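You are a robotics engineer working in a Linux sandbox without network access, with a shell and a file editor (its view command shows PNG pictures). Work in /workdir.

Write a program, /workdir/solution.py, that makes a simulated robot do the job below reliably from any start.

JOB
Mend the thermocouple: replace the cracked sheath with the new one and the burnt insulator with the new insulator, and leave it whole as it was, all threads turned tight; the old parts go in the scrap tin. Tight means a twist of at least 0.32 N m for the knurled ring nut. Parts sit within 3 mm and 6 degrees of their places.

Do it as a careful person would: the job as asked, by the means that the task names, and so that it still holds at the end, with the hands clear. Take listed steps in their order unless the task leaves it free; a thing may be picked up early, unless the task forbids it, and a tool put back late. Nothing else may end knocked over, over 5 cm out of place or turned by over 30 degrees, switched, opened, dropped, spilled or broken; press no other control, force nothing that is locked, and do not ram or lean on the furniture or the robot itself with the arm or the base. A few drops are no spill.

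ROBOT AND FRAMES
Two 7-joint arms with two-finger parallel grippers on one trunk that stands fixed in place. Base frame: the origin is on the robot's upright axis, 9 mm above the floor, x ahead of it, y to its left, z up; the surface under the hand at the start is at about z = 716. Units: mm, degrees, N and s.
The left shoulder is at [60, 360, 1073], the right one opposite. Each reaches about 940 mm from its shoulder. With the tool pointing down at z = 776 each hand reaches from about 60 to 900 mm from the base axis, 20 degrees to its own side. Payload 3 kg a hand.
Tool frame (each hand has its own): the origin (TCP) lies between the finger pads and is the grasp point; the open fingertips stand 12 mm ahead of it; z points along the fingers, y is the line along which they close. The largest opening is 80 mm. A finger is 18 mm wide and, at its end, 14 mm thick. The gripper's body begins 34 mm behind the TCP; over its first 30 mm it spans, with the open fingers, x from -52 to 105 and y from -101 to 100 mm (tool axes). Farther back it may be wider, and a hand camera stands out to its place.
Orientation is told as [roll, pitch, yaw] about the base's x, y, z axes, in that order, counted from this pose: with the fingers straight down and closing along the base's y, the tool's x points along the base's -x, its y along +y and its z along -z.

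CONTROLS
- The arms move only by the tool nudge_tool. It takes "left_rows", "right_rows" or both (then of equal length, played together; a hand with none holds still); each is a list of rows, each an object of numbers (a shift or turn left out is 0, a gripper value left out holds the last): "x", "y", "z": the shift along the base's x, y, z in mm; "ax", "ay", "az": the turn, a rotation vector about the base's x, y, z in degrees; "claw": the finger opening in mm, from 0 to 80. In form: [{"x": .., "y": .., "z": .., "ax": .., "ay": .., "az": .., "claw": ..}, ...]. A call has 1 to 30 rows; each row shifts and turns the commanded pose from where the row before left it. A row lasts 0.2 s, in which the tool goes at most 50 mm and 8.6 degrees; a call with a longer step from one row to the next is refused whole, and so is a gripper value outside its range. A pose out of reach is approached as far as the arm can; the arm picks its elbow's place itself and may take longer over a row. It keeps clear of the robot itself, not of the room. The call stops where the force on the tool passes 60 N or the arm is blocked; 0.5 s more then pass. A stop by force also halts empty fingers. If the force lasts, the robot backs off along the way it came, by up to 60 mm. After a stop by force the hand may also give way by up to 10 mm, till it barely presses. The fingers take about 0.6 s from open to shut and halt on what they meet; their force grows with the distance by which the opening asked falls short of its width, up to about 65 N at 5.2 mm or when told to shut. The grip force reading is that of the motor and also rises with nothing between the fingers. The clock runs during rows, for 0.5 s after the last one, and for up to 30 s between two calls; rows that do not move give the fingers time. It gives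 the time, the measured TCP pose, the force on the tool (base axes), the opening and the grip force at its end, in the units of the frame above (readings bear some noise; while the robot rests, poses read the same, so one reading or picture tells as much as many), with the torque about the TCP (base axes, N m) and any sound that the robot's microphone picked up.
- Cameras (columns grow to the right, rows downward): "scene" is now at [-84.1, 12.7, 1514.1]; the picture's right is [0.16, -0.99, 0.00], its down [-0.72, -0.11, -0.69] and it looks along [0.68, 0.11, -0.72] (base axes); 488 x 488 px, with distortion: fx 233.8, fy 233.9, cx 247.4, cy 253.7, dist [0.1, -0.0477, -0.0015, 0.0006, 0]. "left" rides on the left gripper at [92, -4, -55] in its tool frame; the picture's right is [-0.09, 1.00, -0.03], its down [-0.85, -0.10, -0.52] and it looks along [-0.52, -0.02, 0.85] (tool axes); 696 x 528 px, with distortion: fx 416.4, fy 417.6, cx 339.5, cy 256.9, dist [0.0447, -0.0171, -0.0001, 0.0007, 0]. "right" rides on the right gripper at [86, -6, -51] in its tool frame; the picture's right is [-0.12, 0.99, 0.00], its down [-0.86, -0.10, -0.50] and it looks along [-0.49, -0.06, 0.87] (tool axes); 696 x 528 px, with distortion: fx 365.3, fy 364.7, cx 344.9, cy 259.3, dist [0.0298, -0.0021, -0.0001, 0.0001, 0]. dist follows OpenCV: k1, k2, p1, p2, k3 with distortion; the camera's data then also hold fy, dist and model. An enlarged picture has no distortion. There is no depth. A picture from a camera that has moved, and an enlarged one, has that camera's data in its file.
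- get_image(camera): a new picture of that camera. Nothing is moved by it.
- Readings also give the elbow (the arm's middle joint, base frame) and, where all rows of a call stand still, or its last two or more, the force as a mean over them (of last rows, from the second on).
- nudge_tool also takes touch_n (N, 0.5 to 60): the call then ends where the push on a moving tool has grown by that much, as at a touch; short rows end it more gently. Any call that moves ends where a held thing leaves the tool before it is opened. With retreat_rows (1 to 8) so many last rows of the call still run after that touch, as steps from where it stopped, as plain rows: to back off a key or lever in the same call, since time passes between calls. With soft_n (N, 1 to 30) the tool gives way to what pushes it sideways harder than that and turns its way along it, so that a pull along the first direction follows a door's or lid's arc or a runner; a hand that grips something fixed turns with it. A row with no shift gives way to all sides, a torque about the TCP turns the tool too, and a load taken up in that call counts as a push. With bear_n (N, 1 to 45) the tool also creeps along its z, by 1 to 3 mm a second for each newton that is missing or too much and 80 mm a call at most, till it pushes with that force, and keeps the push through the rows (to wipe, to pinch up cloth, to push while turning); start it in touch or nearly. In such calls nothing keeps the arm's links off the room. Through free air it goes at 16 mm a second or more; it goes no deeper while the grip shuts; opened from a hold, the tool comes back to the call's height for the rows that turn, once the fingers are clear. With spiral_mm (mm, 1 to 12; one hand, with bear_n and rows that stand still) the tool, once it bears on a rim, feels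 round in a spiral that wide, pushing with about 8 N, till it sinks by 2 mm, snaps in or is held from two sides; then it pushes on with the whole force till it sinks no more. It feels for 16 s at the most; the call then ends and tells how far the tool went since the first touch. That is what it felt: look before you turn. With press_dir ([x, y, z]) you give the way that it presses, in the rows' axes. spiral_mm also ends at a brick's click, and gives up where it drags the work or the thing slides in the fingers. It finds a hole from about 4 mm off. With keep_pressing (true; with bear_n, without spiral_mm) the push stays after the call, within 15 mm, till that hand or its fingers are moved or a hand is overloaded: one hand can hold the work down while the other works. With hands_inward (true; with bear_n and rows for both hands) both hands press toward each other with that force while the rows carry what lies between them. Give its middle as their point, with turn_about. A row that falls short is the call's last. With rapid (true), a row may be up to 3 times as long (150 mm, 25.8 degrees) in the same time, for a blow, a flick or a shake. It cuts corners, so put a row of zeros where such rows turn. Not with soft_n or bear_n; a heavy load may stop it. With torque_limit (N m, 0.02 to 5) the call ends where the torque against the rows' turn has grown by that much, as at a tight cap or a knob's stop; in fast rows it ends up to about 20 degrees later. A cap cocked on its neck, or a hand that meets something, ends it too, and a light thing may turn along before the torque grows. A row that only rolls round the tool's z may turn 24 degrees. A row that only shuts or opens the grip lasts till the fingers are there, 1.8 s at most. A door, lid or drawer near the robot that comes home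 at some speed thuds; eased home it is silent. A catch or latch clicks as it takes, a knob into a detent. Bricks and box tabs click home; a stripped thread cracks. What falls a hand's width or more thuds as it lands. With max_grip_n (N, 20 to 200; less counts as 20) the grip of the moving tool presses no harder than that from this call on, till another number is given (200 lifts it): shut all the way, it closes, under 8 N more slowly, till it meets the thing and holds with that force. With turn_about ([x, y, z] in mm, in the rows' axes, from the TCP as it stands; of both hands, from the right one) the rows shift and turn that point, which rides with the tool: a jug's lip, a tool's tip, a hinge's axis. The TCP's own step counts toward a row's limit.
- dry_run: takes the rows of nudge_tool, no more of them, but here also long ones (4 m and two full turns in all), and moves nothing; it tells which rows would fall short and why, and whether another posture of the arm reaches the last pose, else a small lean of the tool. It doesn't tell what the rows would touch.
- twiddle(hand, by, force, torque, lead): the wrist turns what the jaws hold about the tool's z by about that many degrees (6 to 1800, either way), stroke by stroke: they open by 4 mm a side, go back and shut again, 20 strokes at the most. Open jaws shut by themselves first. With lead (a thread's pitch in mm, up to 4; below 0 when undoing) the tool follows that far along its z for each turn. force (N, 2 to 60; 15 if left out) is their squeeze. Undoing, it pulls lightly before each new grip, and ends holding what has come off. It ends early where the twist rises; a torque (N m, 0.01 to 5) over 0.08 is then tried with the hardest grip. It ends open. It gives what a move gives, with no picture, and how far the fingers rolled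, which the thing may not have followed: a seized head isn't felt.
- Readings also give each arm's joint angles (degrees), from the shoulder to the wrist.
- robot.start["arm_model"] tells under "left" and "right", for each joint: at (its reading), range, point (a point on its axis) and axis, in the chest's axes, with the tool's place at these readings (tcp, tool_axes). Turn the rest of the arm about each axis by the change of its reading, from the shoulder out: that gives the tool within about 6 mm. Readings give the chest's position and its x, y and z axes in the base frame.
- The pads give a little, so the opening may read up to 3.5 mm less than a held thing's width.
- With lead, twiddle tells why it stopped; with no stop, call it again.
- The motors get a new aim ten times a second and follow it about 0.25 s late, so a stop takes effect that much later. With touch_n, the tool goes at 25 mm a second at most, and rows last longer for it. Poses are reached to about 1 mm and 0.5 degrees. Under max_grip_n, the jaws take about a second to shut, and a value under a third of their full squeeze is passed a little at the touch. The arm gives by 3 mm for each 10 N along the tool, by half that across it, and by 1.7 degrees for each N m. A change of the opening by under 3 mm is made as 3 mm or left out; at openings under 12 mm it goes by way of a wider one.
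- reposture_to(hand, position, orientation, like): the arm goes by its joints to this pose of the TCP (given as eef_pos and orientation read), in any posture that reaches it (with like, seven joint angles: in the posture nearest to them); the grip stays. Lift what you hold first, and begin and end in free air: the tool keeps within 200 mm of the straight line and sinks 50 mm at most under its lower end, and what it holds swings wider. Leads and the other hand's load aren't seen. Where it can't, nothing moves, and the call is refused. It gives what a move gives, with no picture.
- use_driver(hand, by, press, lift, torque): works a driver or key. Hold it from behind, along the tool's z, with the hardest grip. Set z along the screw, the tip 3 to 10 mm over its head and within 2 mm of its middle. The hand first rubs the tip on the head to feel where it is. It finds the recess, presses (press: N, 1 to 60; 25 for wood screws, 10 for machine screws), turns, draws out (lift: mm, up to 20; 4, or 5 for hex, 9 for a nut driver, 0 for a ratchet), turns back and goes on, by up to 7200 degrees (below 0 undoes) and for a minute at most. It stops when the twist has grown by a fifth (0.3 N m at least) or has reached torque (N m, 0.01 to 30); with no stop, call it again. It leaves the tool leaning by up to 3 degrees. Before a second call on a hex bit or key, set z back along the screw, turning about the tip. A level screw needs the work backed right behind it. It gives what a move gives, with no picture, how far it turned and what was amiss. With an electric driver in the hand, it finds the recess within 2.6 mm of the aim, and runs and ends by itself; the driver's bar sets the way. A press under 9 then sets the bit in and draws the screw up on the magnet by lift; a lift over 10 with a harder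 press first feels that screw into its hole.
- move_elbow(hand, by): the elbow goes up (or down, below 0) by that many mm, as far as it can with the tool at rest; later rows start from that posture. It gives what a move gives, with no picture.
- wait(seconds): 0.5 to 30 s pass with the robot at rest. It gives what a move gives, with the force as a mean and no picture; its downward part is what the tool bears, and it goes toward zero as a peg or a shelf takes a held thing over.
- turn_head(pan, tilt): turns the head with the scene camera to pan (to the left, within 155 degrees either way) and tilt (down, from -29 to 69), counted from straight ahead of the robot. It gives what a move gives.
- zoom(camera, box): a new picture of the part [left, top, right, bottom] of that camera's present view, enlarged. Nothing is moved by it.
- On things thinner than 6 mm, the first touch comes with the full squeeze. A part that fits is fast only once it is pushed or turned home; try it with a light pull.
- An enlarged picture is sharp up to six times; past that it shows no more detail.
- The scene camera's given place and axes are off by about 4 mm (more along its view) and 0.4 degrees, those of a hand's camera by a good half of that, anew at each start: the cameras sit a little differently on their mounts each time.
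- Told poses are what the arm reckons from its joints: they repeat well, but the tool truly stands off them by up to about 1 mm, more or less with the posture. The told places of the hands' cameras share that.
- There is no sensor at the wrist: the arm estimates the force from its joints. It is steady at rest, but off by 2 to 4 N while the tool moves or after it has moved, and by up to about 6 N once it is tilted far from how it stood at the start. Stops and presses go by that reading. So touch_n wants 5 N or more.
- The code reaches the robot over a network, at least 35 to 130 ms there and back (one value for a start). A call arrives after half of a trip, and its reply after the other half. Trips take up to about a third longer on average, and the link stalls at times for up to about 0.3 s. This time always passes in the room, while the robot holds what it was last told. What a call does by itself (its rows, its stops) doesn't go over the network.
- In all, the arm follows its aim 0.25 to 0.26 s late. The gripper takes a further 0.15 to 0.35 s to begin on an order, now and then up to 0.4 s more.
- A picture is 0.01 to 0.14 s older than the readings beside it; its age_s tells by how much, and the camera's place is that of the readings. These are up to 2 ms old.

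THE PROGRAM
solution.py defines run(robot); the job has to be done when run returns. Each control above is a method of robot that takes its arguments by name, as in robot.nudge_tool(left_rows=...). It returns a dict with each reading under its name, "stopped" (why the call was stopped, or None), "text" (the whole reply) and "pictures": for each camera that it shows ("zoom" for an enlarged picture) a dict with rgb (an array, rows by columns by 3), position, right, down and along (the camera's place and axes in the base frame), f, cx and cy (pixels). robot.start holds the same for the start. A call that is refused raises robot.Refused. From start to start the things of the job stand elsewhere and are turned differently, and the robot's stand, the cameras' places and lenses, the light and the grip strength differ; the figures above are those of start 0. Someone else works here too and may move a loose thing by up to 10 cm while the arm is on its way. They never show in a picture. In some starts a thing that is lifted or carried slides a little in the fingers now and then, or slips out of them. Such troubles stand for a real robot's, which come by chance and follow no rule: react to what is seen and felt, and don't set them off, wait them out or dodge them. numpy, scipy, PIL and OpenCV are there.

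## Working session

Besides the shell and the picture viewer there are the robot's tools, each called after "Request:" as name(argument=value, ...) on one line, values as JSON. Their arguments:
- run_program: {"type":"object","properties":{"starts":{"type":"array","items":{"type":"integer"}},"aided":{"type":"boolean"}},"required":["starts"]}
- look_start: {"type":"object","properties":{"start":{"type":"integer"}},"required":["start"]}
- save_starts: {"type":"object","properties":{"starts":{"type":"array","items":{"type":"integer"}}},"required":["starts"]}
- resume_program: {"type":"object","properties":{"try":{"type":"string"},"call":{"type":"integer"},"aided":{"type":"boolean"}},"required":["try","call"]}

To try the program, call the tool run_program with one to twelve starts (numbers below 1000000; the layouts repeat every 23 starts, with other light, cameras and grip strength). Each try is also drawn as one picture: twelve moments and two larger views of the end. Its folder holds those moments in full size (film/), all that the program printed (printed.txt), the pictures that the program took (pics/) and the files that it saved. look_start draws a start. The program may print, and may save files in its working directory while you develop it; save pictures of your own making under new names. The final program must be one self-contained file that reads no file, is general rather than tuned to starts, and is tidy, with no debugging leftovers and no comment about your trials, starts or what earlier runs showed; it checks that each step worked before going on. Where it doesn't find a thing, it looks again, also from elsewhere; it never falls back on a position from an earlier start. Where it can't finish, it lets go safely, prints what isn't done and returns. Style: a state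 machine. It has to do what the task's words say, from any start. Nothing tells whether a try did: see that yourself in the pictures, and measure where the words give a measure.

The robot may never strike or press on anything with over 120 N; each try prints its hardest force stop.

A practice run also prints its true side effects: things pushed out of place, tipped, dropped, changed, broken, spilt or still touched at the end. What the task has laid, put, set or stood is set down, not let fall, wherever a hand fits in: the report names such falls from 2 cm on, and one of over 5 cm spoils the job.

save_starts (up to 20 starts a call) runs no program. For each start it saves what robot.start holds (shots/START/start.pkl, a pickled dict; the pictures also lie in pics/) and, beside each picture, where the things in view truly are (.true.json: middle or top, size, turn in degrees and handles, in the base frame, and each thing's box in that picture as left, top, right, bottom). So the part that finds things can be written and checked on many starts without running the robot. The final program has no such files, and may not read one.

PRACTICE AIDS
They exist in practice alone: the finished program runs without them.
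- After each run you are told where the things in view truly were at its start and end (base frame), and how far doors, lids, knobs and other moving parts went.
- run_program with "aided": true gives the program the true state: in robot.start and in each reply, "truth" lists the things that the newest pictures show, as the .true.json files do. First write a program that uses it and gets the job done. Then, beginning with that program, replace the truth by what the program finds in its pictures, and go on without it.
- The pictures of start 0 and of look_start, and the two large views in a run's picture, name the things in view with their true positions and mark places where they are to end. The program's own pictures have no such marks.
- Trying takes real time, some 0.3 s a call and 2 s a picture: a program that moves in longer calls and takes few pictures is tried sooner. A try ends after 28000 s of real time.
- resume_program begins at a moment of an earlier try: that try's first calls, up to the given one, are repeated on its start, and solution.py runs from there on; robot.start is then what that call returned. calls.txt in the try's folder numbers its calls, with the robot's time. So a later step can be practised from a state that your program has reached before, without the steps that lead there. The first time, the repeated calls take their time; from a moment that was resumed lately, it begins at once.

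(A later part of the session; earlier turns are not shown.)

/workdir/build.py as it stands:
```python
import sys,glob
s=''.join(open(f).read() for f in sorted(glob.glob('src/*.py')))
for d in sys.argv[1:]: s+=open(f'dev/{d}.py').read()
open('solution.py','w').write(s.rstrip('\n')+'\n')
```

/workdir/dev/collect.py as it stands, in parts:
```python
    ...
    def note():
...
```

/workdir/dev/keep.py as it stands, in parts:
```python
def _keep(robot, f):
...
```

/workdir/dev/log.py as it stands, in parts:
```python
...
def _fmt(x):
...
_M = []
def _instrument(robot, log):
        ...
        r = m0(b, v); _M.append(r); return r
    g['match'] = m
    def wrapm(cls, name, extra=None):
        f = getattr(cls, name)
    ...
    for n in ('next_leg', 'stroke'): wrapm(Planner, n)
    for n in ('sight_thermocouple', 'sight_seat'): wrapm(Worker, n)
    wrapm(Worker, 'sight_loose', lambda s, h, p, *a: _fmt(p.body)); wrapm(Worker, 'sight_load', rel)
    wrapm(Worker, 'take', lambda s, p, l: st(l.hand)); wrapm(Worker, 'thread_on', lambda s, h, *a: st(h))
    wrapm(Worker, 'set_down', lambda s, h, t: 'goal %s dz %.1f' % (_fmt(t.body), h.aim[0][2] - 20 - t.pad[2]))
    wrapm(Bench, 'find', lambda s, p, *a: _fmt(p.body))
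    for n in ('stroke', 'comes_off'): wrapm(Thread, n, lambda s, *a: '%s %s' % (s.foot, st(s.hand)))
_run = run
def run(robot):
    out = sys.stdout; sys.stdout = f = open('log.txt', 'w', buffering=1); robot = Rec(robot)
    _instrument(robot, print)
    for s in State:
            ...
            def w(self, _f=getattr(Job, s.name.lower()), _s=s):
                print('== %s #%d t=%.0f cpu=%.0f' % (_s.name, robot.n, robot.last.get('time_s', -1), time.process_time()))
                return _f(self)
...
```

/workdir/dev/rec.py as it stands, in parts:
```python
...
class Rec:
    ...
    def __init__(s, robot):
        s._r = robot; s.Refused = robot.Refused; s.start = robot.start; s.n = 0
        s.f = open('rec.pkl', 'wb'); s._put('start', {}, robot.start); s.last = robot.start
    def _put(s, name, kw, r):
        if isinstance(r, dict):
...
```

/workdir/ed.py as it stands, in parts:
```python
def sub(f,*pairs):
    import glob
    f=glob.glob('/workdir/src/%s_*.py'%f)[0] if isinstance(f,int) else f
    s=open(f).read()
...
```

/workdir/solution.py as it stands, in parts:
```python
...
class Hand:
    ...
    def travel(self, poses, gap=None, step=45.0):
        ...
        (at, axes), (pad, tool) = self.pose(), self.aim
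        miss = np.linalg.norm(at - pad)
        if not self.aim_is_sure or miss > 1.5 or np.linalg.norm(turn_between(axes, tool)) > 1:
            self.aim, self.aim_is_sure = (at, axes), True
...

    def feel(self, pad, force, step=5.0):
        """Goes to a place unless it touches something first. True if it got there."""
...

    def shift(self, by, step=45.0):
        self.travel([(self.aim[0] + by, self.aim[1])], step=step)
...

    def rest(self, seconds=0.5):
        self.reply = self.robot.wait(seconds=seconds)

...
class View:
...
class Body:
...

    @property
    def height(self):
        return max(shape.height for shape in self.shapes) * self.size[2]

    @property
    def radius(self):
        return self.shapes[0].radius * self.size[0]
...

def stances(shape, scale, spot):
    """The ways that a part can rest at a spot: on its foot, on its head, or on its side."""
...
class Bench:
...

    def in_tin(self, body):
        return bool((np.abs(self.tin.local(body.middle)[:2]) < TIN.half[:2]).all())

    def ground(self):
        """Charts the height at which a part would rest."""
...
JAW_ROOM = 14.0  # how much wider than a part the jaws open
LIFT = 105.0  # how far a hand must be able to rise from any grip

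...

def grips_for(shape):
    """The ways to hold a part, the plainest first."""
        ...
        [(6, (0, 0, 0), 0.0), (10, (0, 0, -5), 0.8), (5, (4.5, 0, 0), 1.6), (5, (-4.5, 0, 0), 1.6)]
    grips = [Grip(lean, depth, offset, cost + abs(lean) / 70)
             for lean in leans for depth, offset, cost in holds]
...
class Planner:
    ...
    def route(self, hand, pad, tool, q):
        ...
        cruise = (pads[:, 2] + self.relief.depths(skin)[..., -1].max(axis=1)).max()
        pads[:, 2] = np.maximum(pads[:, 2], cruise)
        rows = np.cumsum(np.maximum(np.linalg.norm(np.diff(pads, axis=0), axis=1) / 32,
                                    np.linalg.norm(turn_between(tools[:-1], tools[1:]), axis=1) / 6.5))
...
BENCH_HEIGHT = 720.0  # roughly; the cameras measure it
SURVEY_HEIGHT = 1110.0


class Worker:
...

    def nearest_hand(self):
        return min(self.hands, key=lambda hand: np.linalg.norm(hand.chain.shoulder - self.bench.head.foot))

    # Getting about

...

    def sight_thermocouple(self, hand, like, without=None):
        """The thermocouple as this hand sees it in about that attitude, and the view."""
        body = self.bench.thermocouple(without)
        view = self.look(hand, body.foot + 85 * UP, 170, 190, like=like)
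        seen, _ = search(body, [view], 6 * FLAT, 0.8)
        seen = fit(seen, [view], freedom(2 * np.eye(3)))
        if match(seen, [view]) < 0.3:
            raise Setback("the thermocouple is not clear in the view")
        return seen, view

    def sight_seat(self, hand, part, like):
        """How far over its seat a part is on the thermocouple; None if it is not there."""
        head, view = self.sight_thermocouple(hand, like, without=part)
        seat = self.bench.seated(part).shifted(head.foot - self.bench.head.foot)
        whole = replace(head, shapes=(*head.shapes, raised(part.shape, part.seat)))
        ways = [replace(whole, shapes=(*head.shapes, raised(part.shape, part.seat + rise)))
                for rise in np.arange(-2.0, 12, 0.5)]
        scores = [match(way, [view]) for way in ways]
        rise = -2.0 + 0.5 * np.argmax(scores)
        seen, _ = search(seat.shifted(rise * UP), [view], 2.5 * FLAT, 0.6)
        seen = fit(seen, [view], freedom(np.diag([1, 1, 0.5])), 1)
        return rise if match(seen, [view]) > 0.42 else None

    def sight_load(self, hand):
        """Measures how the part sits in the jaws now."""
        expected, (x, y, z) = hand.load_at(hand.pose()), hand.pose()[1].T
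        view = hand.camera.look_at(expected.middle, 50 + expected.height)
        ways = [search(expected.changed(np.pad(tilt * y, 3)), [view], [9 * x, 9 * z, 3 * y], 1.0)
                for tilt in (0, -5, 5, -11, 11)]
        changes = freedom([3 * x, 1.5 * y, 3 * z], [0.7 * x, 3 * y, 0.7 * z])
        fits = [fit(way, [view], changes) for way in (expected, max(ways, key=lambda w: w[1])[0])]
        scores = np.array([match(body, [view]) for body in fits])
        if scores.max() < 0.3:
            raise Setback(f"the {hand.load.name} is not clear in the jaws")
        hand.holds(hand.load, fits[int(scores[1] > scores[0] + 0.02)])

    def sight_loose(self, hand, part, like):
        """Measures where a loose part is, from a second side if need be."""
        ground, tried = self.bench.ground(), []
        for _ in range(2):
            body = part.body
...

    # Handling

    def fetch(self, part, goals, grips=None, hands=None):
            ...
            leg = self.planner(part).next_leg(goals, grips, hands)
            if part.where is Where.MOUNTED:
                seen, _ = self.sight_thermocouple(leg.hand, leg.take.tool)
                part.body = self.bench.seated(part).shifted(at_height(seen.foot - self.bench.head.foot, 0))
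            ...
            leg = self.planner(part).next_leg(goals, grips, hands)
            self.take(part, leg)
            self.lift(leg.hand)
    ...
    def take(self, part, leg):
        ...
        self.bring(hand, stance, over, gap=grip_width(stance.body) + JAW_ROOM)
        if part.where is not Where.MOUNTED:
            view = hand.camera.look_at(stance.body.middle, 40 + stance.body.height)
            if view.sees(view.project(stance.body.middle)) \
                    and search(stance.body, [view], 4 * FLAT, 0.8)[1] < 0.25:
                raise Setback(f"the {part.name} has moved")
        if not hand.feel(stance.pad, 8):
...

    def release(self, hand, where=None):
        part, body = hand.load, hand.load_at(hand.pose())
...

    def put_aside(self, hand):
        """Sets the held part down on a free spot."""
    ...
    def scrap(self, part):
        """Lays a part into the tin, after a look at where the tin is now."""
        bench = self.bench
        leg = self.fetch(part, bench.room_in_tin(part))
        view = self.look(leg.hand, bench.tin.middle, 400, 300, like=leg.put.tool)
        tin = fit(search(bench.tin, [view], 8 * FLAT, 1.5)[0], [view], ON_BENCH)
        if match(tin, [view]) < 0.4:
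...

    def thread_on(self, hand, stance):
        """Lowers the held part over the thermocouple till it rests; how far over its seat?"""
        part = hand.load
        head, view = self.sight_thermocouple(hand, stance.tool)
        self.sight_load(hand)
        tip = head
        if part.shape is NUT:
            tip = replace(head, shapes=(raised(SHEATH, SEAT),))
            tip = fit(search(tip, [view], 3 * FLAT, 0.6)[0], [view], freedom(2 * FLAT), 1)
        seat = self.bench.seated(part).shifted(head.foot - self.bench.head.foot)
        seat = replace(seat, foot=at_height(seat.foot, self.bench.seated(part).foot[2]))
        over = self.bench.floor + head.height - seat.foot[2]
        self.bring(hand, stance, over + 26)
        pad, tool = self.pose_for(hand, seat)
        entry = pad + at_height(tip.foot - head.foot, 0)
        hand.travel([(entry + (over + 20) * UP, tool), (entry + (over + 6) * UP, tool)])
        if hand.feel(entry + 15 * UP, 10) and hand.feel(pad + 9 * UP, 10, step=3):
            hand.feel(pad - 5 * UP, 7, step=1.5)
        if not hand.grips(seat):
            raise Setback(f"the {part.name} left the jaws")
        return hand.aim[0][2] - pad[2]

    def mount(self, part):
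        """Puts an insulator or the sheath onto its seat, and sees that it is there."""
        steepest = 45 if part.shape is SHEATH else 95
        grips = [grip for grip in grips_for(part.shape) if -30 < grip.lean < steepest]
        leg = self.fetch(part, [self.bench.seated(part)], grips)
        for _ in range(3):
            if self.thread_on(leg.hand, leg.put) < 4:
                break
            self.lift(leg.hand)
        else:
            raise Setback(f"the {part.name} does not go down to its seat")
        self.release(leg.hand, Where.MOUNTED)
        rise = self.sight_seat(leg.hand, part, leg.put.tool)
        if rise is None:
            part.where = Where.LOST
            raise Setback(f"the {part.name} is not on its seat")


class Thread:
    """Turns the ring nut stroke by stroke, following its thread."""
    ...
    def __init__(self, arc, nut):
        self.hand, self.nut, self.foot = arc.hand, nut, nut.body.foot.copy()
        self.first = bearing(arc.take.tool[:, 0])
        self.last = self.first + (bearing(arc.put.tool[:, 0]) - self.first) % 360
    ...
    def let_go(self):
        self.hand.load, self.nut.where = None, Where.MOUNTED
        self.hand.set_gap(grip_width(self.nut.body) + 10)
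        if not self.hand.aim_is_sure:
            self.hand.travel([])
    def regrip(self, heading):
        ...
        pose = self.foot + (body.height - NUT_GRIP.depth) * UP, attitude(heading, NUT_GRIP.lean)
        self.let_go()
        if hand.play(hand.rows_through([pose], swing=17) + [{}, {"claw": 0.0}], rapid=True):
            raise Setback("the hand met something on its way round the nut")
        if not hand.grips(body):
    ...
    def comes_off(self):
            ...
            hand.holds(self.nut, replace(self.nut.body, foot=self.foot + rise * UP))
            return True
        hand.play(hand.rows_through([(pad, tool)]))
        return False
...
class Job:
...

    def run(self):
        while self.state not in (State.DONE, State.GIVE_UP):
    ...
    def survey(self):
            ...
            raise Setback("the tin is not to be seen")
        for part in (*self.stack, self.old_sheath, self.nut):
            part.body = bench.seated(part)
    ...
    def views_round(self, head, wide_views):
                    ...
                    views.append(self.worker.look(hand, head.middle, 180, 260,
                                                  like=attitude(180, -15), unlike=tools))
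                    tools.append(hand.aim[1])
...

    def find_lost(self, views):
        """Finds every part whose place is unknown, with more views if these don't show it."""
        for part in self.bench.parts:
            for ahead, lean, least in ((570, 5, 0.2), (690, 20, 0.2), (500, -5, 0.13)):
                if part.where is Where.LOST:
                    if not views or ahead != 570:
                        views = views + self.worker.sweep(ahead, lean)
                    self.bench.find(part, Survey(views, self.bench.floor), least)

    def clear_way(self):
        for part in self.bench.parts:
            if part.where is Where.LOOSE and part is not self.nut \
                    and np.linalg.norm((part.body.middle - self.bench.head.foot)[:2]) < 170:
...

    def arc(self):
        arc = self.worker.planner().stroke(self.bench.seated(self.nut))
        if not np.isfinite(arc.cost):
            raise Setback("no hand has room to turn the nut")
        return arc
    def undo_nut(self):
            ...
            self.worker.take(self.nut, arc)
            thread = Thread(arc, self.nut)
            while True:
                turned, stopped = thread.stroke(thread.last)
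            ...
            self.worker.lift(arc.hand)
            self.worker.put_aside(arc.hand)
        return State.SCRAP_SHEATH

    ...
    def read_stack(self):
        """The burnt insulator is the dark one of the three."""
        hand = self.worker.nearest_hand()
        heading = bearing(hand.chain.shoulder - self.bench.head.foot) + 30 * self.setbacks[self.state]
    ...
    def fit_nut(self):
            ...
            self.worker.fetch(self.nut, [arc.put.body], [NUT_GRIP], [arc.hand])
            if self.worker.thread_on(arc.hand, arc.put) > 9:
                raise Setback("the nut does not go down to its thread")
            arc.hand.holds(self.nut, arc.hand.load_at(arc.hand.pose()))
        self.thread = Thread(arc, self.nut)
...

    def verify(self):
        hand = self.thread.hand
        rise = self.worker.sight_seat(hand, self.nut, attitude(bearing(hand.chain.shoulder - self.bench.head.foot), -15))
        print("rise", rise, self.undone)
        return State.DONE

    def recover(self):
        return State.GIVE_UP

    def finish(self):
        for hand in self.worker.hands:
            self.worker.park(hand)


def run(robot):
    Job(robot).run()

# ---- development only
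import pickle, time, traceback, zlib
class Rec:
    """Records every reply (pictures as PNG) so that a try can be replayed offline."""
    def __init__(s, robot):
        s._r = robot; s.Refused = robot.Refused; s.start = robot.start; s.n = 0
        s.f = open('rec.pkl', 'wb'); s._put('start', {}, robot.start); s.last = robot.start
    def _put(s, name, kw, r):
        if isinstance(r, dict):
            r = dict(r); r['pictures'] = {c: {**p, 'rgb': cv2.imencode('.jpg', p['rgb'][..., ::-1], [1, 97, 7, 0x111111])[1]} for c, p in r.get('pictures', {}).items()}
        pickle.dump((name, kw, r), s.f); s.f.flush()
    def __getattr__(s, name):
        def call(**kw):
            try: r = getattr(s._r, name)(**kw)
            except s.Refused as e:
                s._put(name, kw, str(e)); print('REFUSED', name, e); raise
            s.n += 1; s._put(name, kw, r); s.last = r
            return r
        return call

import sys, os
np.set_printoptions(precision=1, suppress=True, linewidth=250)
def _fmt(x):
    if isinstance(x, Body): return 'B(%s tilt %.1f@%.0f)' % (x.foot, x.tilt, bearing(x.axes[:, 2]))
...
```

```bash
cd /workdir && python - <<'E'
from ed import sub
sub(2,('    def feel(self','    def shift(self'),'''    def home_in(self, pad):
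        """Goes to a place nearby, and makes up for what the reading then lacks."""
        self.shift(pad - self.pose()[0])
        if np.linalg.norm(pad - self.pose()[0]) > 0.4:
            self.shift(pad - self.pose()[0])

    def feel(self, pad, force, step=5.0):
        """Goes to a place unless it meets something first. True if it got there."""
        start, tool = self.aim
        stopped = self.play(self.rows_through([(pad, tool)], step), touch_n=force)
        way = unit(pad - start)
        short = (pad - self.pose()[0]) @ way
        if stopped:
            self.aim = pad - short * way, tool
        elif short > 1.8:
            self.shift((0.5 - short) * way)
        return not stopped and short <= 1.8

    def feel_round(self):
        """Presses down lightly and circles until a hole is found. Returns how far it sank."""
        before = self.pose()[0][2]
        self.play([{}] * 3, bear_n=8, spiral_mm=4.5, press_dir=[0, 0, -1])
        self.aim_is_sure = False
        self.travel([])
        return before - self.pose()[0][2]

''',('\n    def rest(self',''),'',
'''        miss = np.linalg.norm(at - pad)
''','''        miss = np.linalg.norm(at - pad) if poses else 0.0
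''')
sub(7,'''        pads[:, 2] = np.maximum(pads[:, 2], cruise)
''','''        if np.linalg.norm((pads[-1] - pads[0])[:2]) > 70:
            hanging = (pads[:, 2] - skin[..., 2].min(axis=1)).max()
            cruise = max(cruise, self.bench.floor + HEADROOM + hanging)
        pads[:, 2] = np.maximum(pads[:, 2], cruise)
''','LIFT = 105.0','HEADROOM = 122.0  # no loose thing is taller, wherever it may have got to\nLIFT = 105.0',
('def grips_for','    leans = '),'''def grips_for(shape, best_lean=0.0):
    """The ways to hold a part, the plainest first."""
''','cost + abs(lean) / 70)','cost + abs(lean - best_lean) / 50)')
sub(8,('    def nearest_hand','    # Getting about'),'''    def nearest_hand(self, point):
        return min(self.hands, key=lambda hand: np.linalg.norm(hand.chain.shoulder - point))

''',
('    def sight_thermocouple','    # Handling'),'''    def sight_thermocouple(self, hand, like, without=None):
        """The thermocouple as this hand sees it in about that attitude, and the view."""
        body = self.bench.thermocouple(without)
        view = self.look(hand, body.foot + 85 * UP, 170, 190, like=like)
        return align(body, view, 4), view

    def sight_seat(self, hand, part, like):
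        """How far over its seat a part is on the thermocouple; infinite if it is not there."""
        head, view = self.sight_thermocouple(hand, like, without=part)
        seat = self.bench.seated(part).shifted(head.foot - self.bench.head.foot)
        sideways = unit(np.cross(UP, seat.foot - view.place()))
        seen, _ = search(seat.shifted(4 * UP), [view], [7 * UP, 2.4 * sideways], 0.6)
        seen = fit(seen, [view], freedom([2 * UP, sideways]), 1)
        return seen.foot[2] - seat.foot[2] if shows(view, seen, part.cue, 0.4) else np.inf

    def sight_tip(self, hand):
        """How far aside of its known place the hand sees what its load is to go over."""
        body = self.bench.thermocouple()
        if hand.load.shape is NUT:
            body = replace(body, shapes=(raised(SHEATH_TIP, -78),))
            body = body.shifted((SEAT + 78) * self.bench.scale * UP)
        view = hand.camera.look_at(body.middle, 50 + body.height)
        view = view.without(hand.load_at(hand.pose()))
        seen = align(body, view, 4.5)
        return at_height(seen.foot - body.foot, 0) * (match(seen, [view]) > 0.3)

    def sight_load(self, hand):
        """Measures how the part sits in the jaws now; it may have slid."""
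        expected, (x, y, z) = hand.load_at(hand.pose()), hand.pose()[1].T
        view = hand.camera.look_at(expected.middle, 50 + expected.height).including(expected)
        steady = align(expected, view, 2.5)
        if hand.load.shape is SHEATH:
            steady = fit(steady, [view], freedom(view.axes().T[:2], [0.5 * x, 0.5 * z]), 1)
        ways = [search(steady.changed(np.pad(tilt * y, 3)), [view], [12 * x, 12 * z], 0.9)
                for tilt in range(-24, 25, 6)]
        slid = fit(max(ways, key=lambda way: way[1])[0], [view], freedom([x, y, z], [2 * y]))
        if match(slid, [view]) > match(steady, [view]) + 0.12:
            steady = slid
        if not hand.grips(steady) or match(steady, [view]) < 0.25:
            raise Setback(f"the {hand.load.name} does not sit in the jaws as it was taken")
        hand.holds(hand.load, steady)

    def sight_loose(self, hand, part, like):
        """Measures where a loose part is, from a second side if need be."""
        body, ground, tried = part.body, self.bench.ground(), []
        spot = at_height(body.middle, pick(ground, cells(body.middle)))
        for _ in range(2):
            view = self.look(hand, body.middle, 70 + body.height, 215, part,
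                             like=like, unlike=tried)
            for ways, least in (([body], 0.56), (stances(part.shape, body.size, spot), 0.45)):
                seen = max(locate(ways, [view], 14, ground), key=lambda way: match(way, [view]))
                if shows(view, seen, part.cue, least):
                    self.bench.note(part, seen)
                    return
            tried.append(hand.aim[1])
        part.where = Where.LOST
        raise Setback(f"the {part.name} is not where it was")

    def find(self, part, views):
        """Has a close look at the places where wide views seem to show a lost part."""
        for body in list(self.bench.candidates(part, Survey(views, self.bench.floor)))[:2]:
            self.bench.note(part, body)
            with contextlib.suppress(Setback):
                return self.sight_loose(self.nearest_hand(body.foot), part, FROM_THE_FRONT)

''',
'SURVEY_HEIGHT = 1110.0\n','SURVEY_HEIGHT = 1110.0\nFROM_THE_FRONT = attitude(180, -15)\n',
('''            if part.where is Where.MOUNTED:
                seen, _''','            self.take(part, leg)'),'''            if part.where is not Where.MOUNTED:
                self.sight_loose(leg.hand, part, leg.take.tool)
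                leg = self.planner(part).next_leg(goals, grips, hands)
''',
('''            if view.sees(view.project(stance.body.middle))''','''                raise Setback(f"the {part.name} has moved")'''),
'''            if view.sees(view.project(stance.body.middle)) \\
                    and not shows(view, align(stance.body, view, 3), part.cue, 0.25):
''',
('    def thread_on','class Thread'),'''    def thread_on(self, hand, stance):
        """Lowers the held part over the thermocouple till it rests; how far over its seat?"""
        part, head = hand.load, self.bench.thermocouple()
        seat = self.bench.seated(part)
        over = head.foot[2] + head.height - seat.foot[2]
        self.bring(hand, stance, over + 26)
        self.sight_load(hand)
        pad, tool = self.pose_for(hand, seat)
        hand.travel([(pad + (over + 9) * UP, tool)])
        entry = pad + self.sight_tip(hand)
        hand.home_in(entry + (over + (-9 if part.shape is NUT else 4)) * UP)
        for _ in range(3):
            if hand.feel(at_height(hand.aim[0], pad[2] + 22), 10) or hand.feel_round() < 2:
                break
        if hand.aim[0][2] < pad[2] + 23:
            if part.shape is NUT and hand.aim[0][2] > pad[2] + 15:
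                hand.feel(pad + 14 * UP, 10, step=2)
            hand.feel(at_height(hand.aim[0], pad[2] - 4), 7, step=2)
        if not hand.grips(seat):
            raise Setback(f"the {part.name} left the jaws")
        return hand.aim[0][2] - pad[2]

    def put_on(self, hand, stance, slack):
        """Threads the held part on until it gets within some slack of its seat."""
        for _ in range(3):
            if self.thread_on(hand, stance) < slack:
                return
            self.lift(hand)
        raise Setback(f"the {hand.load.name} does not go down to its seat")

    def mount(self, part):
        """Puts an insulator or the sheath onto its seat, and sees that it is there."""
        grips = [grip for grip in grips_for(part.shape, 15 if part.shape is SHEATH else 30)
                 if -30 < grip.lean < 45]
        leg = self.fetch(part, [self.bench.seated(part)], grips)
        self.put_on(leg.hand, leg.put, 5)
        self.release(leg.hand)
        self.check_seat(part, leg.hand, leg.put.tool)
        if part.where is not Where.MOUNTED:
            raise Setback(f"the {part.name} is not on its seat")

    def check_seat(self, part, hand=None, like=FROM_THE_FRONT):
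        """Looks whether a part is on the thermocouple, from a second side if need be."""
        hand = hand or self.nearest_hand(self.bench.head.foot)
        part.where = Where.MOUNTED
        for tool in (like, attitude(180 - 70 * hand.chain.inward, -15)):
            rise = self.sight_seat(hand, part, tool)
            if np.isfinite(rise):
                part.body = self.bench.seated(part).shifted(rise * UP)
                return
        part.where = Where.LOST

    def empty_hands(self):
        """Leaves both hands open and free; what they hold is set down."""
        for hand in self.hands:
            hand.travel([])
            if hand.load and hand.gap() < 8:
                hand.load.where, hand.load = Where.LOST, None
            if hand.load:
                with contextlib.suppress(Setback):
                    self.lift(hand)
                self.put_aside(hand)
            elif hand.gap() < 25:
                hand.set_gap(30)


''',
('    def release(self','    def put_aside'),'''    def release(self, hand):
        part, body = hand.load, hand.load_at(hand.pose())
        hand.set_gap(grip_width(body) + JAW_ROOM)
        hand.load = None
        self.bench.note(part, body)
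        hand.shift(20 * UP, step=10)

''',
'''        self.hand.load, self.nut.where = None, Where.MOUNTED
''','''        self.hand.load, self.nut.where = None, Where.MOUNTED
        self.nut.body = standing([NUT], self.foot, self.nut.body.size)
''')
sub(5,'def stances(','''def shows(view, body, cue, least):
    """Whether a view shows a body's outline well enough, and its colour within it."""
    return match(body, [view]) > least and colouring(body, [view], cue) > 0.1


def stances(''')
sub(6,('    def in_tin','    def ground'),'''    def note(self, part, body):
        """Notes that a part lies or stands there."""
        in_tin = (np.abs(self.tin.local(body.middle)[:2]) < TIN.half[:2]).all()
        part.body, part.where = body, Where.SCRAPPED if in_tin else Where.LOOSE

''')
sub(9,('    def find_lost','    def clear_way'),'''    def find_lost(self, views):
        """Finds every part whose place is unknown, with other views if these don't show it."""
        for part in self.bench.parts:
            if part.where is Where.LOST:
                self.worker.find(part, views)
            for ahead, lean in ((650, -10), (600, 25)):
                if part.where is Where.LOST:
                    self.worker.find(part, self.worker.sweep(ahead, lean))
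            if part.where is Where.LOST:
                raise Setback(f"the {part.name} is not to be seen")

''',
'like=attitude(180, -15), unlike','like=FROM_THE_FRONT, unlike',
('    def arc(self)','        if not np.isfinite(arc'),'''    def arc(self):
        nut = self.nut.body if self.nut.where is Where.MOUNTED else self.bench.seated(self.nut)
        arc = self.worker.planner().stroke(nut)
''',
'hand = self.worker.nearest_hand()','hand = self.worker.nearest_hand(self.bench.head.foot)',
'''            self.worker.put_aside(arc.hand)
        return State.SCRAP_SHEATH''','''            self.worker.put_aside(arc.hand)
        return State.FIT_NUT if self.new_sheath.where is Where.MOUNTED else State.SCRAP_SHEATH''',
('            if self.worker.thread_on(arc','            arc.hand.holds'),'''            self.worker.put_on(arc.hand, arc.put, 9)
''',
('    def verify','def run(robot)'),'''    def verify(self):
        """The nut must be all the way down, and the old parts must be seen in the tin."""
        worker = self.worker
        worker.check_seat(self.nut, self.thread.hand)
        if self.nut.where is not Where.MOUNTED:
            raise Setback("the nut is not to be seen on the thermocouple")
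        if self.nut.body.foot[2] > self.bench.seated(self.nut).foot[2] + 2.5:
            self.state = State.UNDO_NUT
            raise Setback("the nut has bound before it was home")
        self.find_furniture(worker.sweep())
        for part in (self.old_sheath, self.burnt):
            worker.sight_loose(worker.nearest_hand(part.body.foot), part, attitude(180, 30))
            if part.where is not Where.SCRAPPED:
                worker.scrap(part)
                return State.VERIFY
        return State.DONE

    def find_furniture(self, views):
        """Finds the tin and the peg board; once found, they may still be moved."""
        bench, survey = self.bench, Survey(views, self.bench.floor)
        bench.board, bench.tin = survey.board(bench.scale) or bench.board, survey.tin() or bench.tin
        if not bench.tin:
            raise Setback("the tin is not to be seen")

    def recover(self):
        """Frees the hands and looks where things are; then the interrupted step begins anew."""
        if self.interrupted is State.SURVEY:
            return State.SURVEY
        if self.is_threaded:
            self.thread.let_go()
        self.worker.empty_hands()
        taken = [(part.shape, part.seat) for part in self.bench.parts if part.where is Where.MOUNTED]
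        for part in self.bench.parts:
            if part.where is Where.LOST and (part.shape, part.seat) not in taken:
                self.worker.check_seat(part)
        views = self.worker.sweep()
        self.find_furniture(views)
        self.find_lost(views)
        return State.FIT_NUT if self.interrupted is State.TIGHTEN else self.interrupted

    def finish(self):
        with contextlib.suppress(Setback, self.robot.Refused):
            if self.is_threaded:
                self.thread.let_go()
            self.worker.empty_hands()
        for hand in self.worker.hands:
            with contextlib.suppress(Setback, self.robot.Refused):
                if hand.load:
                    hand.feel(at_height(hand.aim[0], self.bench.floor), 6, step=3)
                    self.worker.release(hand)
                self.worker.park(hand)
        steps = list(State)
        if self.state is State.GIVE_UP:
            left = steps[steps.index(self.interrupted):steps.index(State.RECOVER)]
            print("Not done: " + "; ".join(step.value for step in left) + ".")
        else:
            print("The thermocouple is mended, and the old parts are in the scrap tin.")


''',
('''        bench = self.bench
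        bench.head = replace(head''','        for part in (*self.stack, self.old'),'''        bench = self.bench
        bench.head, bench.plate = replace(head, shapes=bench.head.shapes), survey.plate(head)
        self.find_furniture(views)
''',
'''    def run(self):''','''    @property
    def is_threaded(self):
        """Whether a hand is at the nut while the nut is on its thread."""
        return self.thread is not None and self.thread.is_gripped

    def run(self):''',
'            thread = Thread(arc, self.nut)\n','            thread = self.thread = Thread(arc, self.nut)\n')
sub(8,'''        self.first = bearing(arc.take''','''        self.is_gripped = True
        self.first = bearing(arc.take''',
'''        self.hand.load, self.nut.where = None, Where.MOUNTED
''','''        self.hand.load, self.nut.where, self.is_gripped = None, Where.MOUNTED, False
''',
'''        self.let_go()
        if hand.play''','''        self.let_go()
        self.is_gripped = True
        if hand.play''',
'''            return True
        hand.play''','''            self.is_gripped = False
            return True
        hand.play''')
sub('dev/log.py',"for n in ('sight_thermocouple', 'sight_seat'): wrapm(Worker, n)","for n in ('sight_tip', 'sight_seat'): wrapm(Worker, n)\n    wrapm(Hand, 'feel_round', lambda s: st(s) + ' ' + robot.spiral)",
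"    wrapm(Bench, 'find', lambda s, p, *a: _fmt(p.body))\n","",
"    g['match'] = m\n","""    g['match'] = m; c0 = g['colouring']
    def c(*a):
        r = c0(*a); _M.append(10 + r); return r
    g['colouring'] = c
""",
"    _instrument(robot, print)","    _keep(robot, open('sights.pkl', 'wb')); _instrument(robot, print)",
"lambda s, p, l: st(l.hand))","lambda s, p, l: st(l.hand) + ' wrist %.0f' % -Relief(s.bench).depths(l.hand.chain.wrist_skin(l.hand.posture()[None]))[..., 0].max())",
"robot.last.get('time_s', -1)","robot.t")
sub('dev/rec.py',"s.last = r\n            return r","s.last = r; s.t = r.get('time_s', s.t)\n            if 'spiral_mm' in kw: s.spiral = ' | '.join(r['text'].split('head pan')[1].split('\\n')[1:])\n            return r","s.n = 0\n","s.n = s.t = 0\n")
E
python build.py rec keep log && python -c "import solution" && python -m pyflakes solution.py 2>&1 | head
```

```text
python3.13: No module named pyflakes
```

Request:
run_program(starts=[0,1,2,3,4,5,6,7], aided=true)

```text
start 0: the program ran to its end; ended at 948 s after 465 calls; force stops 0; side effects: none; picture: runs/017_start0/film.png
truly, at the start (base frame, mm): insulator middle [591.0, 337.0, 741.0], turned 83.0 degrees; sheath middle [854.0, 221.0, 760.0], turned 12.0 degrees; knurled ring nut middle [787.0, 62.0, 772.0], turned -83.0 degrees; cracked sheath middle [787.0, 62.0, 816.0], turned -83.0 degrees; scrap tin top [711.0, -139.0, 720.0], turned -92.0 degrees; peg board middle [628.0, 281.0, 731.0], turned -100.0 degrees; scrap tin middle [711.0, -139.0, 733.0], turned -92.0 degrees
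truly, at the end (base frame, mm): sheath middle [786.0, 62.0, 816.0], turned -1.0 degrees; knurled ring nut middle [787.0, 62.0, 772.0], turned -37.0 degrees; cracked sheath middle [711.0, -118.0, 734.0], turned 1.0 degrees; burnt insulator middle [710.0, -183.0, 732.0], turned -9.0 degrees; scrap tin top [711.0, -139.0, 720.0], turned -92.0 degrees
DONE 0

start 1: the program ran to its end; ended at 972 s after 480 calls; force stops 0; side effects: none; picture: runs/017_start1/film.png
truly, at the start (base frame, mm): insulator middle [677.0, 255.0, 742.0], turned 123.0 degrees; sheath middle [749.0, 251.0, 789.0], turned 129.0 degrees; knurled ring nut middle [785.0, -13.0, 788.0], turned -93.0 degrees; cracked sheath middle [785.0, -13.0, 831.0], turned -93.0 degrees; scrap tin top [799.0, -242.0, 735.0], turned -79.0 degrees; peg board middle [818.0, 203.0, 746.0], turned -72.0 degrees; scrap tin middle [799.0, -242.0, 746.0], turned -79.0 degrees
truly, at the end (base frame, mm): sheath middle [785.0, -13.0, 831.0], turned -87.0 degrees; knurled ring nut middle [785.0, -13.0, 787.0], turned -105.0 degrees; cracked sheath middle [794.0, -242.0, 748.0], turned 22.0 degrees; burnt insulator middle [775.0, -248.0, 746.0], turned -78.0 degrees; scrap tin top [799.0, -242.0, 735.0], turned -79.0 degrees
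DONE 0

start 2: the program ran to its end; ended at 1579 s after 771 calls; force stops 0; side effects: none; picture: runs/017_start2/film.png
truly, at the start (base frame, mm): insulator middle [616.0, 107.0, 747.0], turned -14.0 degrees; sheath middle [636.0, 199.0, 782.0], turned -148.0 degrees; knurled ring nut middle [755.0, 50.0, 781.0], turned -88.0 degrees; cracked sheath middle [755.0, 50.0, 828.0], turned -88.0 degrees; scrap tin top [814.0, -222.0, 724.0], turned -119.0 degrees; peg board middle [618.0, 202.0, 736.0], turned -83.0 degrees
truly, at the end (base frame, mm): sheath middle [755.0, 50.0, 828.0], turned -132.0 degrees; knurled ring nut middle [755.0, 50.0, 781.0], turned -72.0 degrees; cracked sheath middle [819.0, -227.0, 738.0], turned 149.0 degrees; burnt insulator middle [786.0, -209.0, 736.0], turned -88.0 degrees; scrap tin top [814.0, -222.0, 724.0], turned -119.0 degrees
DONE 5

start 3: the program did not end by itself; ended at 97 s after 43 calls; force stops 0; side effects: none; picture: runs/017_start3/film.png
truly, at the start (base frame, mm): insulator middle [659.0, 318.0, 740.0], turned 60.0 degrees; sheath middle [795.0, 351.0, 772.0], turned 34.0 degrees; knurled ring nut middle [802.0, 218.0, 784.0], turned -80.0 degrees; cracked sheath middle [802.0, 218.0, 827.0], turned -80.0 degrees; scrap tin top [752.0, 18.0, 733.0], turned -48.0 degrees; scrap tin middle [752.0, 18.0, 745.0], turned -48.0 degrees
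truly, at the end (base frame, mm): insulator middle [659.0, 318.0, 740.0], turned 60.0 degrees; sheath middle [795.0, 351.0, 772.0], turned 34.0 degrees; knurled ring nut middle [802.0, 218.0, 784.0], turned -80.0 degrees; cracked sheath middle [802.0, 218.0, 827.0], turned -80.0 degrees; scrap tin top [752.0, 18.0, 733.0], turned -48.0 degrees; scrap tin middle [752.0, 18.0, 745.0], turned -48.0 degrees; leaflet middle [1083.0, 236.0, 853.0], turned -99.0 degrees; peg board middle [736.0, 526.0, 743.0], turned -130.0 degrees

start 4: the program ran to its end; ended at 869 s after 384 calls; force stops 1, the hardest at 60 N; side effects: none; picture: runs/017_start4/film.png
truly, at the start (base frame, mm): insulator middle [678.0, 185.0, 740.0], turned 165.0 degrees; sheath middle [811.0, 221.0, 790.0], turned 111.0 degrees; knurled ring nut middle [747.0, -98.0, 789.0], turned -99.0 degrees; cracked sheath middle [747.0, -98.0, 836.0], turned -99.0 degrees; scrap tin top [725.0, -270.0, 732.0], turned -107.0 degrees; scrap tin middle [725.0, -270.0, 745.0], turned -107.0 degrees; peg board middle [804.0, 184.0, 744.0], turned -120.0 degrees
truly, at the end (base frame, mm): sheath middle [747.0, -98.0, 836.0], turned 36.0 degrees; knurled ring nut middle [747.0, -98.0, 789.0], turned 20.0 degrees; cracked sheath middle [727.0, -267.0, 747.0], turned 171.0 degrees; burnt insulator middle [697.0, -281.0, 744.0], turned -129.0 degrees; scrap tin top [725.0, -270.0, 732.0], turned -107.0 degrees
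DONE 1

start 5: the program ran to its end; ended at 782 s after 376 calls; force stops 0; side effects: none; picture: runs/017_start5/film.png
truly, at the start (base frame, mm): insulator middle [817.0, 322.0, 744.0], turned -42.0 degrees; sheath middle [675.0, 481.0, 746.0], turned 17.0 degrees; knurled ring nut middle [739.0, 354.0, 792.0], turned -86.0 degrees; cracked sheath middle [739.0, 354.0, 838.0], turned -86.0 degrees; scrap tin top [703.0, 70.0, 736.0], turned -68.0 degrees
truly, at the end (base frame, mm): insulator middle [739.0, 353.0, 803.0], turned -42.0 degrees; insulator middle [738.0, 353.0, 828.0], turned 98.0 degrees; insulator middle [739.0, 353.0, 852.0], turned -131.0 degrees; sheath middle [675.0, 481.0, 746.0], turned 17.0 degrees; knurled ring nut middle [590.0, 638.0, 742.0], turned 29.0 degrees; cracked sheath middle [703.0, 73.0, 750.0], turned 27.0 degrees; burnt insulator middle [680.0, 59.0, 748.0], turned -82.0 degrees; scrap tin top [703.0, 70.0, 736.0], turned -68.0 degrees
GIVE_UP 8

start 6: the program did not end by itself; ended at 80 s after 36 calls; force stops 0; side effects: none; picture: runs/017_start6/film.png
truly, at the start (base frame, mm): insulator middle [751.0, 271.0, 737.0], turned -117.0 degrees; sheath middle [698.0, 99.0, 770.0], turned 166.0 degrees; knurled ring nut middle [772.0, 146.0, 782.0], turned -77.0 degrees; cracked sheath middle [772.0, 146.0, 826.0], turned -77.0 degrees; scrap tin top [769.0, -198.0, 730.0], turned -79.0 degrees; peg board middle [716.0, 426.0, 741.0], turned -111.0 degrees
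truly, at the end (base frame, mm): insulator middle [751.0, 271.0, 737.0], turned -117.0 degrees; sheath middle [698.0, 99.0, 770.0], turned 166.0 degrees; knurled ring nut middle [772.0, 146.0, 782.0], turned -77.0 degrees; cracked sheath middle [772.0, 146.0, 826.0], turned -77.0 degrees; scrap tin top [769.0, -198.0, 730.0], turned -79.0 degrees; scrap tin middle [769.0, -198.0, 741.0], turned -79.0 degrees; peg board middle [716.0, 426.0, 741.0], turned -111.0 degrees; leaflet middle [1057.0, 102.0, 851.0], turned -59.0 degrees

start 7: the program ran to its end; ended at 1153 s after 517 calls; force stops 0; side effects: none; picture: runs/017_start7/film.png
truly, at the start (base frame, mm): insulator middle [839.0, -265.0, 743.0], turned -81.0 degrees; sheath middle [645.0, -13.0, 779.0], turned 34.0 degrees; knurled ring nut middle [776.0, -203.0, 792.0], turned -94.0 degrees; cracked sheath middle [776.0, -203.0, 840.0], turned -94.0 degrees; scrap tin top [641.0, -299.0, 735.0], turned 117.0 degrees; scrap tin middle [641.0, -299.0, 747.0], turned 117.0 degrees
truly, at the end (base frame, mm): sheath middle [775.0, -202.0, 840.0], turned 34.0 degrees; knurled ring nut middle [776.0, -203.0, 792.0], turned -60.0 degrees; cracked sheath middle [627.0, -282.0, 749.0], turned 27.0 degrees; burnt insulator middle [640.0, -352.0, 747.0], turned 158.0 degrees; scrap tin top [641.0, -299.0, 735.0], turned 117.0 degrees
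DONE 1
```

```bash
cd /workdir; for i in 3 6; do echo "--- $i"; cat runs/017_start$i/printed.txt; cat runs/017_start$i/log.txt | cut -c1-200; done; dmesg 2>/dev/null | grep -i "killed\|oom" | tail -4; for i in 2 4 5 7; do echo "--- $i"; grep -B2 Setback runs/017_start$i/log.txt | cut -c1-220 | head -24; done
```

```text
--- 3
== SURVEY #0 t=0 cpu=0
== FIND_PARTS #36 t=68 cpu=8
  #38 sight_loose(left, <new sheath LOOSE>, h-180/l-15.0) -> None B([794.5 351.  730.7] tilt 0.0@0) m['0.78', '0.78', '10.90'] 0.3s
  #40 sight_loose(left, <new insulator LOOSE>, h-180/l-15.0) -> None B([658.3 317.9 730.2] tilt 0.0@0) m['0.78', '0.78', '10.89'] 0.3s
== CLEAR_WAY #40 t=86 cpu=17
  #40 stroke(B([801.7 217.9 775. ] tilt 0.0@0)) -> Leg(3.3 left (50, 6, (0.0, 0.0, 0.0)) S(0.0 [802. 218. 788.] h10/l50.0 q[  10.   52.   -1.   87. -116.   16.  -50.]) -> S(0.0 [802. 218. 788.] h80/l5
  #40 stroke(B([801.7 217.9 775. ] tilt 0.0@0)) -> Leg(3.3 left (50, 6, (0.0, 0.0, 0.0)) S(0.0 [802. 218. 788.] h-95/l50.0 q[ 3. 66. -5. 60. 58. 72. 57.]) -> S(0.0 [802. 218. 788.] h-35/l50.0 q[  8.  
== UNDO_NUT #40 t=86 cpu=18
  #40 stroke(B([801.7 217.9 775. ] tilt 0.0@0)) -> Leg(3.3 left (50, 6, (0.0, 0.0, 0.0)) S(0.0 [802. 218. 788.] h10/l50.0 q[  10.   52.   -1.   87. -116.   16.  -50.]) -> S(0.0 [802. 218. 788.] h80/l5
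--- 6
== SURVEY #0 t=0 cpu=0
== FIND_PARTS #35 t=66 cpu=8
--- 2
  #296 sight_load(left) -> None in tool: top [-0.5 -0.6 -9.5] axis lean 0.1 y -0.2 m['0.63', '0.63', '0.63'] 0.2s
  #301 set_down(left) -> None goal B([632.   20.  722.6] tilt 0.0@0) dz -2.3 m['0.63', '0.63', '0.63'] 0.2s
Setback while putting the ring nut back: the ring nut gets no nearer to its place
--
  #371 sight_load(left) -> None in tool: top [-0.7 -0.5 -9.9] axis lean -0.0 y -0.1 m['0.30', '0.64', '0.64'] 0.2s
  #376 set_down(left) -> None goal B([632.   20.  722.6] tilt 0.0@0) dz -2.4 m['0.30', '0.64', '0.64'] 0.3s
Setback while putting the ring nut back: the ring nut gets no nearer to its place
--
  #445 sight_load(left) -> None in tool: top [ -0.8  -0.7 -10.5] axis lean -0.0 y -0.2 m['0.60', '0.62', '0.62'] 0.2s
  #450 set_down(left) -> None goal B([632.   20.  722.6] tilt 0.0@0) dz -2.7 m['0.60', '0.62', '0.62'] 0.2s
Setback while putting the ring nut back: the ring nut gets no nearer to its place
--
  #519 sight_load(left) -> None in tool: top [-0.5 -0.8 -9.4] axis lean -0.0 y 0.2 m['0.58', '0.60', '0.60'] 0.2s
  #524 set_down(left) -> None goal B([632.   20.  722.6] tilt 0.0@0) dz -2.1 m['0.58', '0.60', '0.60'] 0.3s
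Setback while putting the ring nut back: the ring nut gets no nearer to its place
--
  #593 sight_load(left) -> None in tool: top [ -1.   -0.5 -10.3] axis lean -0.0 y 0.5 m['0.22', '0.67', '0.67'] 0.3s
  #598 set_down(left) -> None goal B([632.   20.  722.6] tilt 0.0@0) dz -2.5 m['0.22', '0.67', '0.67'] 0.3s
Setback while putting the ring nut back: the ring nut gets no nearer to its place
--- 4
  #73 stroke(120.00) -> (74.48, None) [747.  -98.  783.7] gap 46.5 F[ 7.1  1.2 -1.1] T[-0.25, 0.21, 0.1] err[ 0.2 -0.3 -1.7] q[-1. 73. 22. 50. 25. 80. 60.] m[] 0.0s
  #76 stroke(120.00) -> (75.28, None) [747.  -98.  783.9] gap 45.4 F[ 1.   2.7 -1.6] T[-0.12, -0.18, 0.35] err[-0.3  0.6 -0.6] q[-1. 73. 22. 50. 25. 80. 60.] m[] 0.0s
Setback while taking the ring nut off: the hand met something on its way round the nut
--- 5
== FIT_SHEATH #259 t=546 cpu=39
  #259 next_leg((B([738.9 354.  790.3] tilt 0.0@0)), (10 items), None) -> RAISED  m[] 0.1s
Setback while putting on the new sheath: no hand has a way to move the new sheath
--
== FIT_SHEATH #277 t=578 cpu=43
  #277 next_leg((B([738.9 354.  790.3] tilt 0.0@0)), (10 items), None) -> RAISED  m[] 0.1s
Setback while putting on the new sheath: no hand has a way to move the new sheath
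--
== FIT_SHEATH #293 t=611 cpu=46
  #293 next_leg((B([738.9 354.  790.3] tilt 0.0@0)), (10 items), None) -> RAISED  m[] 0.1s
Setback while putting on the new sheath: no hand has a way to move the new sheath
--
== FIT_SHEATH #309 t=643 cpu=50
  #309 next_leg((B([738.9 354.  790.3] tilt 0.0@0)), (10 items), None) -> RAISED  m[] 0.1s
Setback while putting on the new sheath: no hand has a way to move the new sheath
--
== FIT_SHEATH #325 t=676 cpu=53
  #325 next_leg((B([738.9 354.  790.3] tilt 0.0@0)), (10 items), None) -> RAISED  m[] 0.1s
Setback while putting on the new sheath: no hand has a way to move the new sheath
--
== FIT_SHEATH #341 t=708 cpu=57
  #341 next_leg((B([738.9 354.  790.3] tilt 0.0@0)), (10 items), None) -> RAISED  m[] 0.1s
Setback while putting on the new sheath: no hand has a way to move the new sheath
--
--- 7
  #427 sight_load(left) -> None in tool: top [ -0.5   0.4 -13. ] axis lean -0.0 y 0.5 m['0.61', '0.56', '0.56'] 0.2s
  #432 set_down(left) -> None goal B([632.   66.  730.5] tilt 0.0@0) dz 2.7 m['0.61', '0.56', '0.56'] 0.3s
Setback while checking the work: the cracked sheath gets no nearer to its place
```

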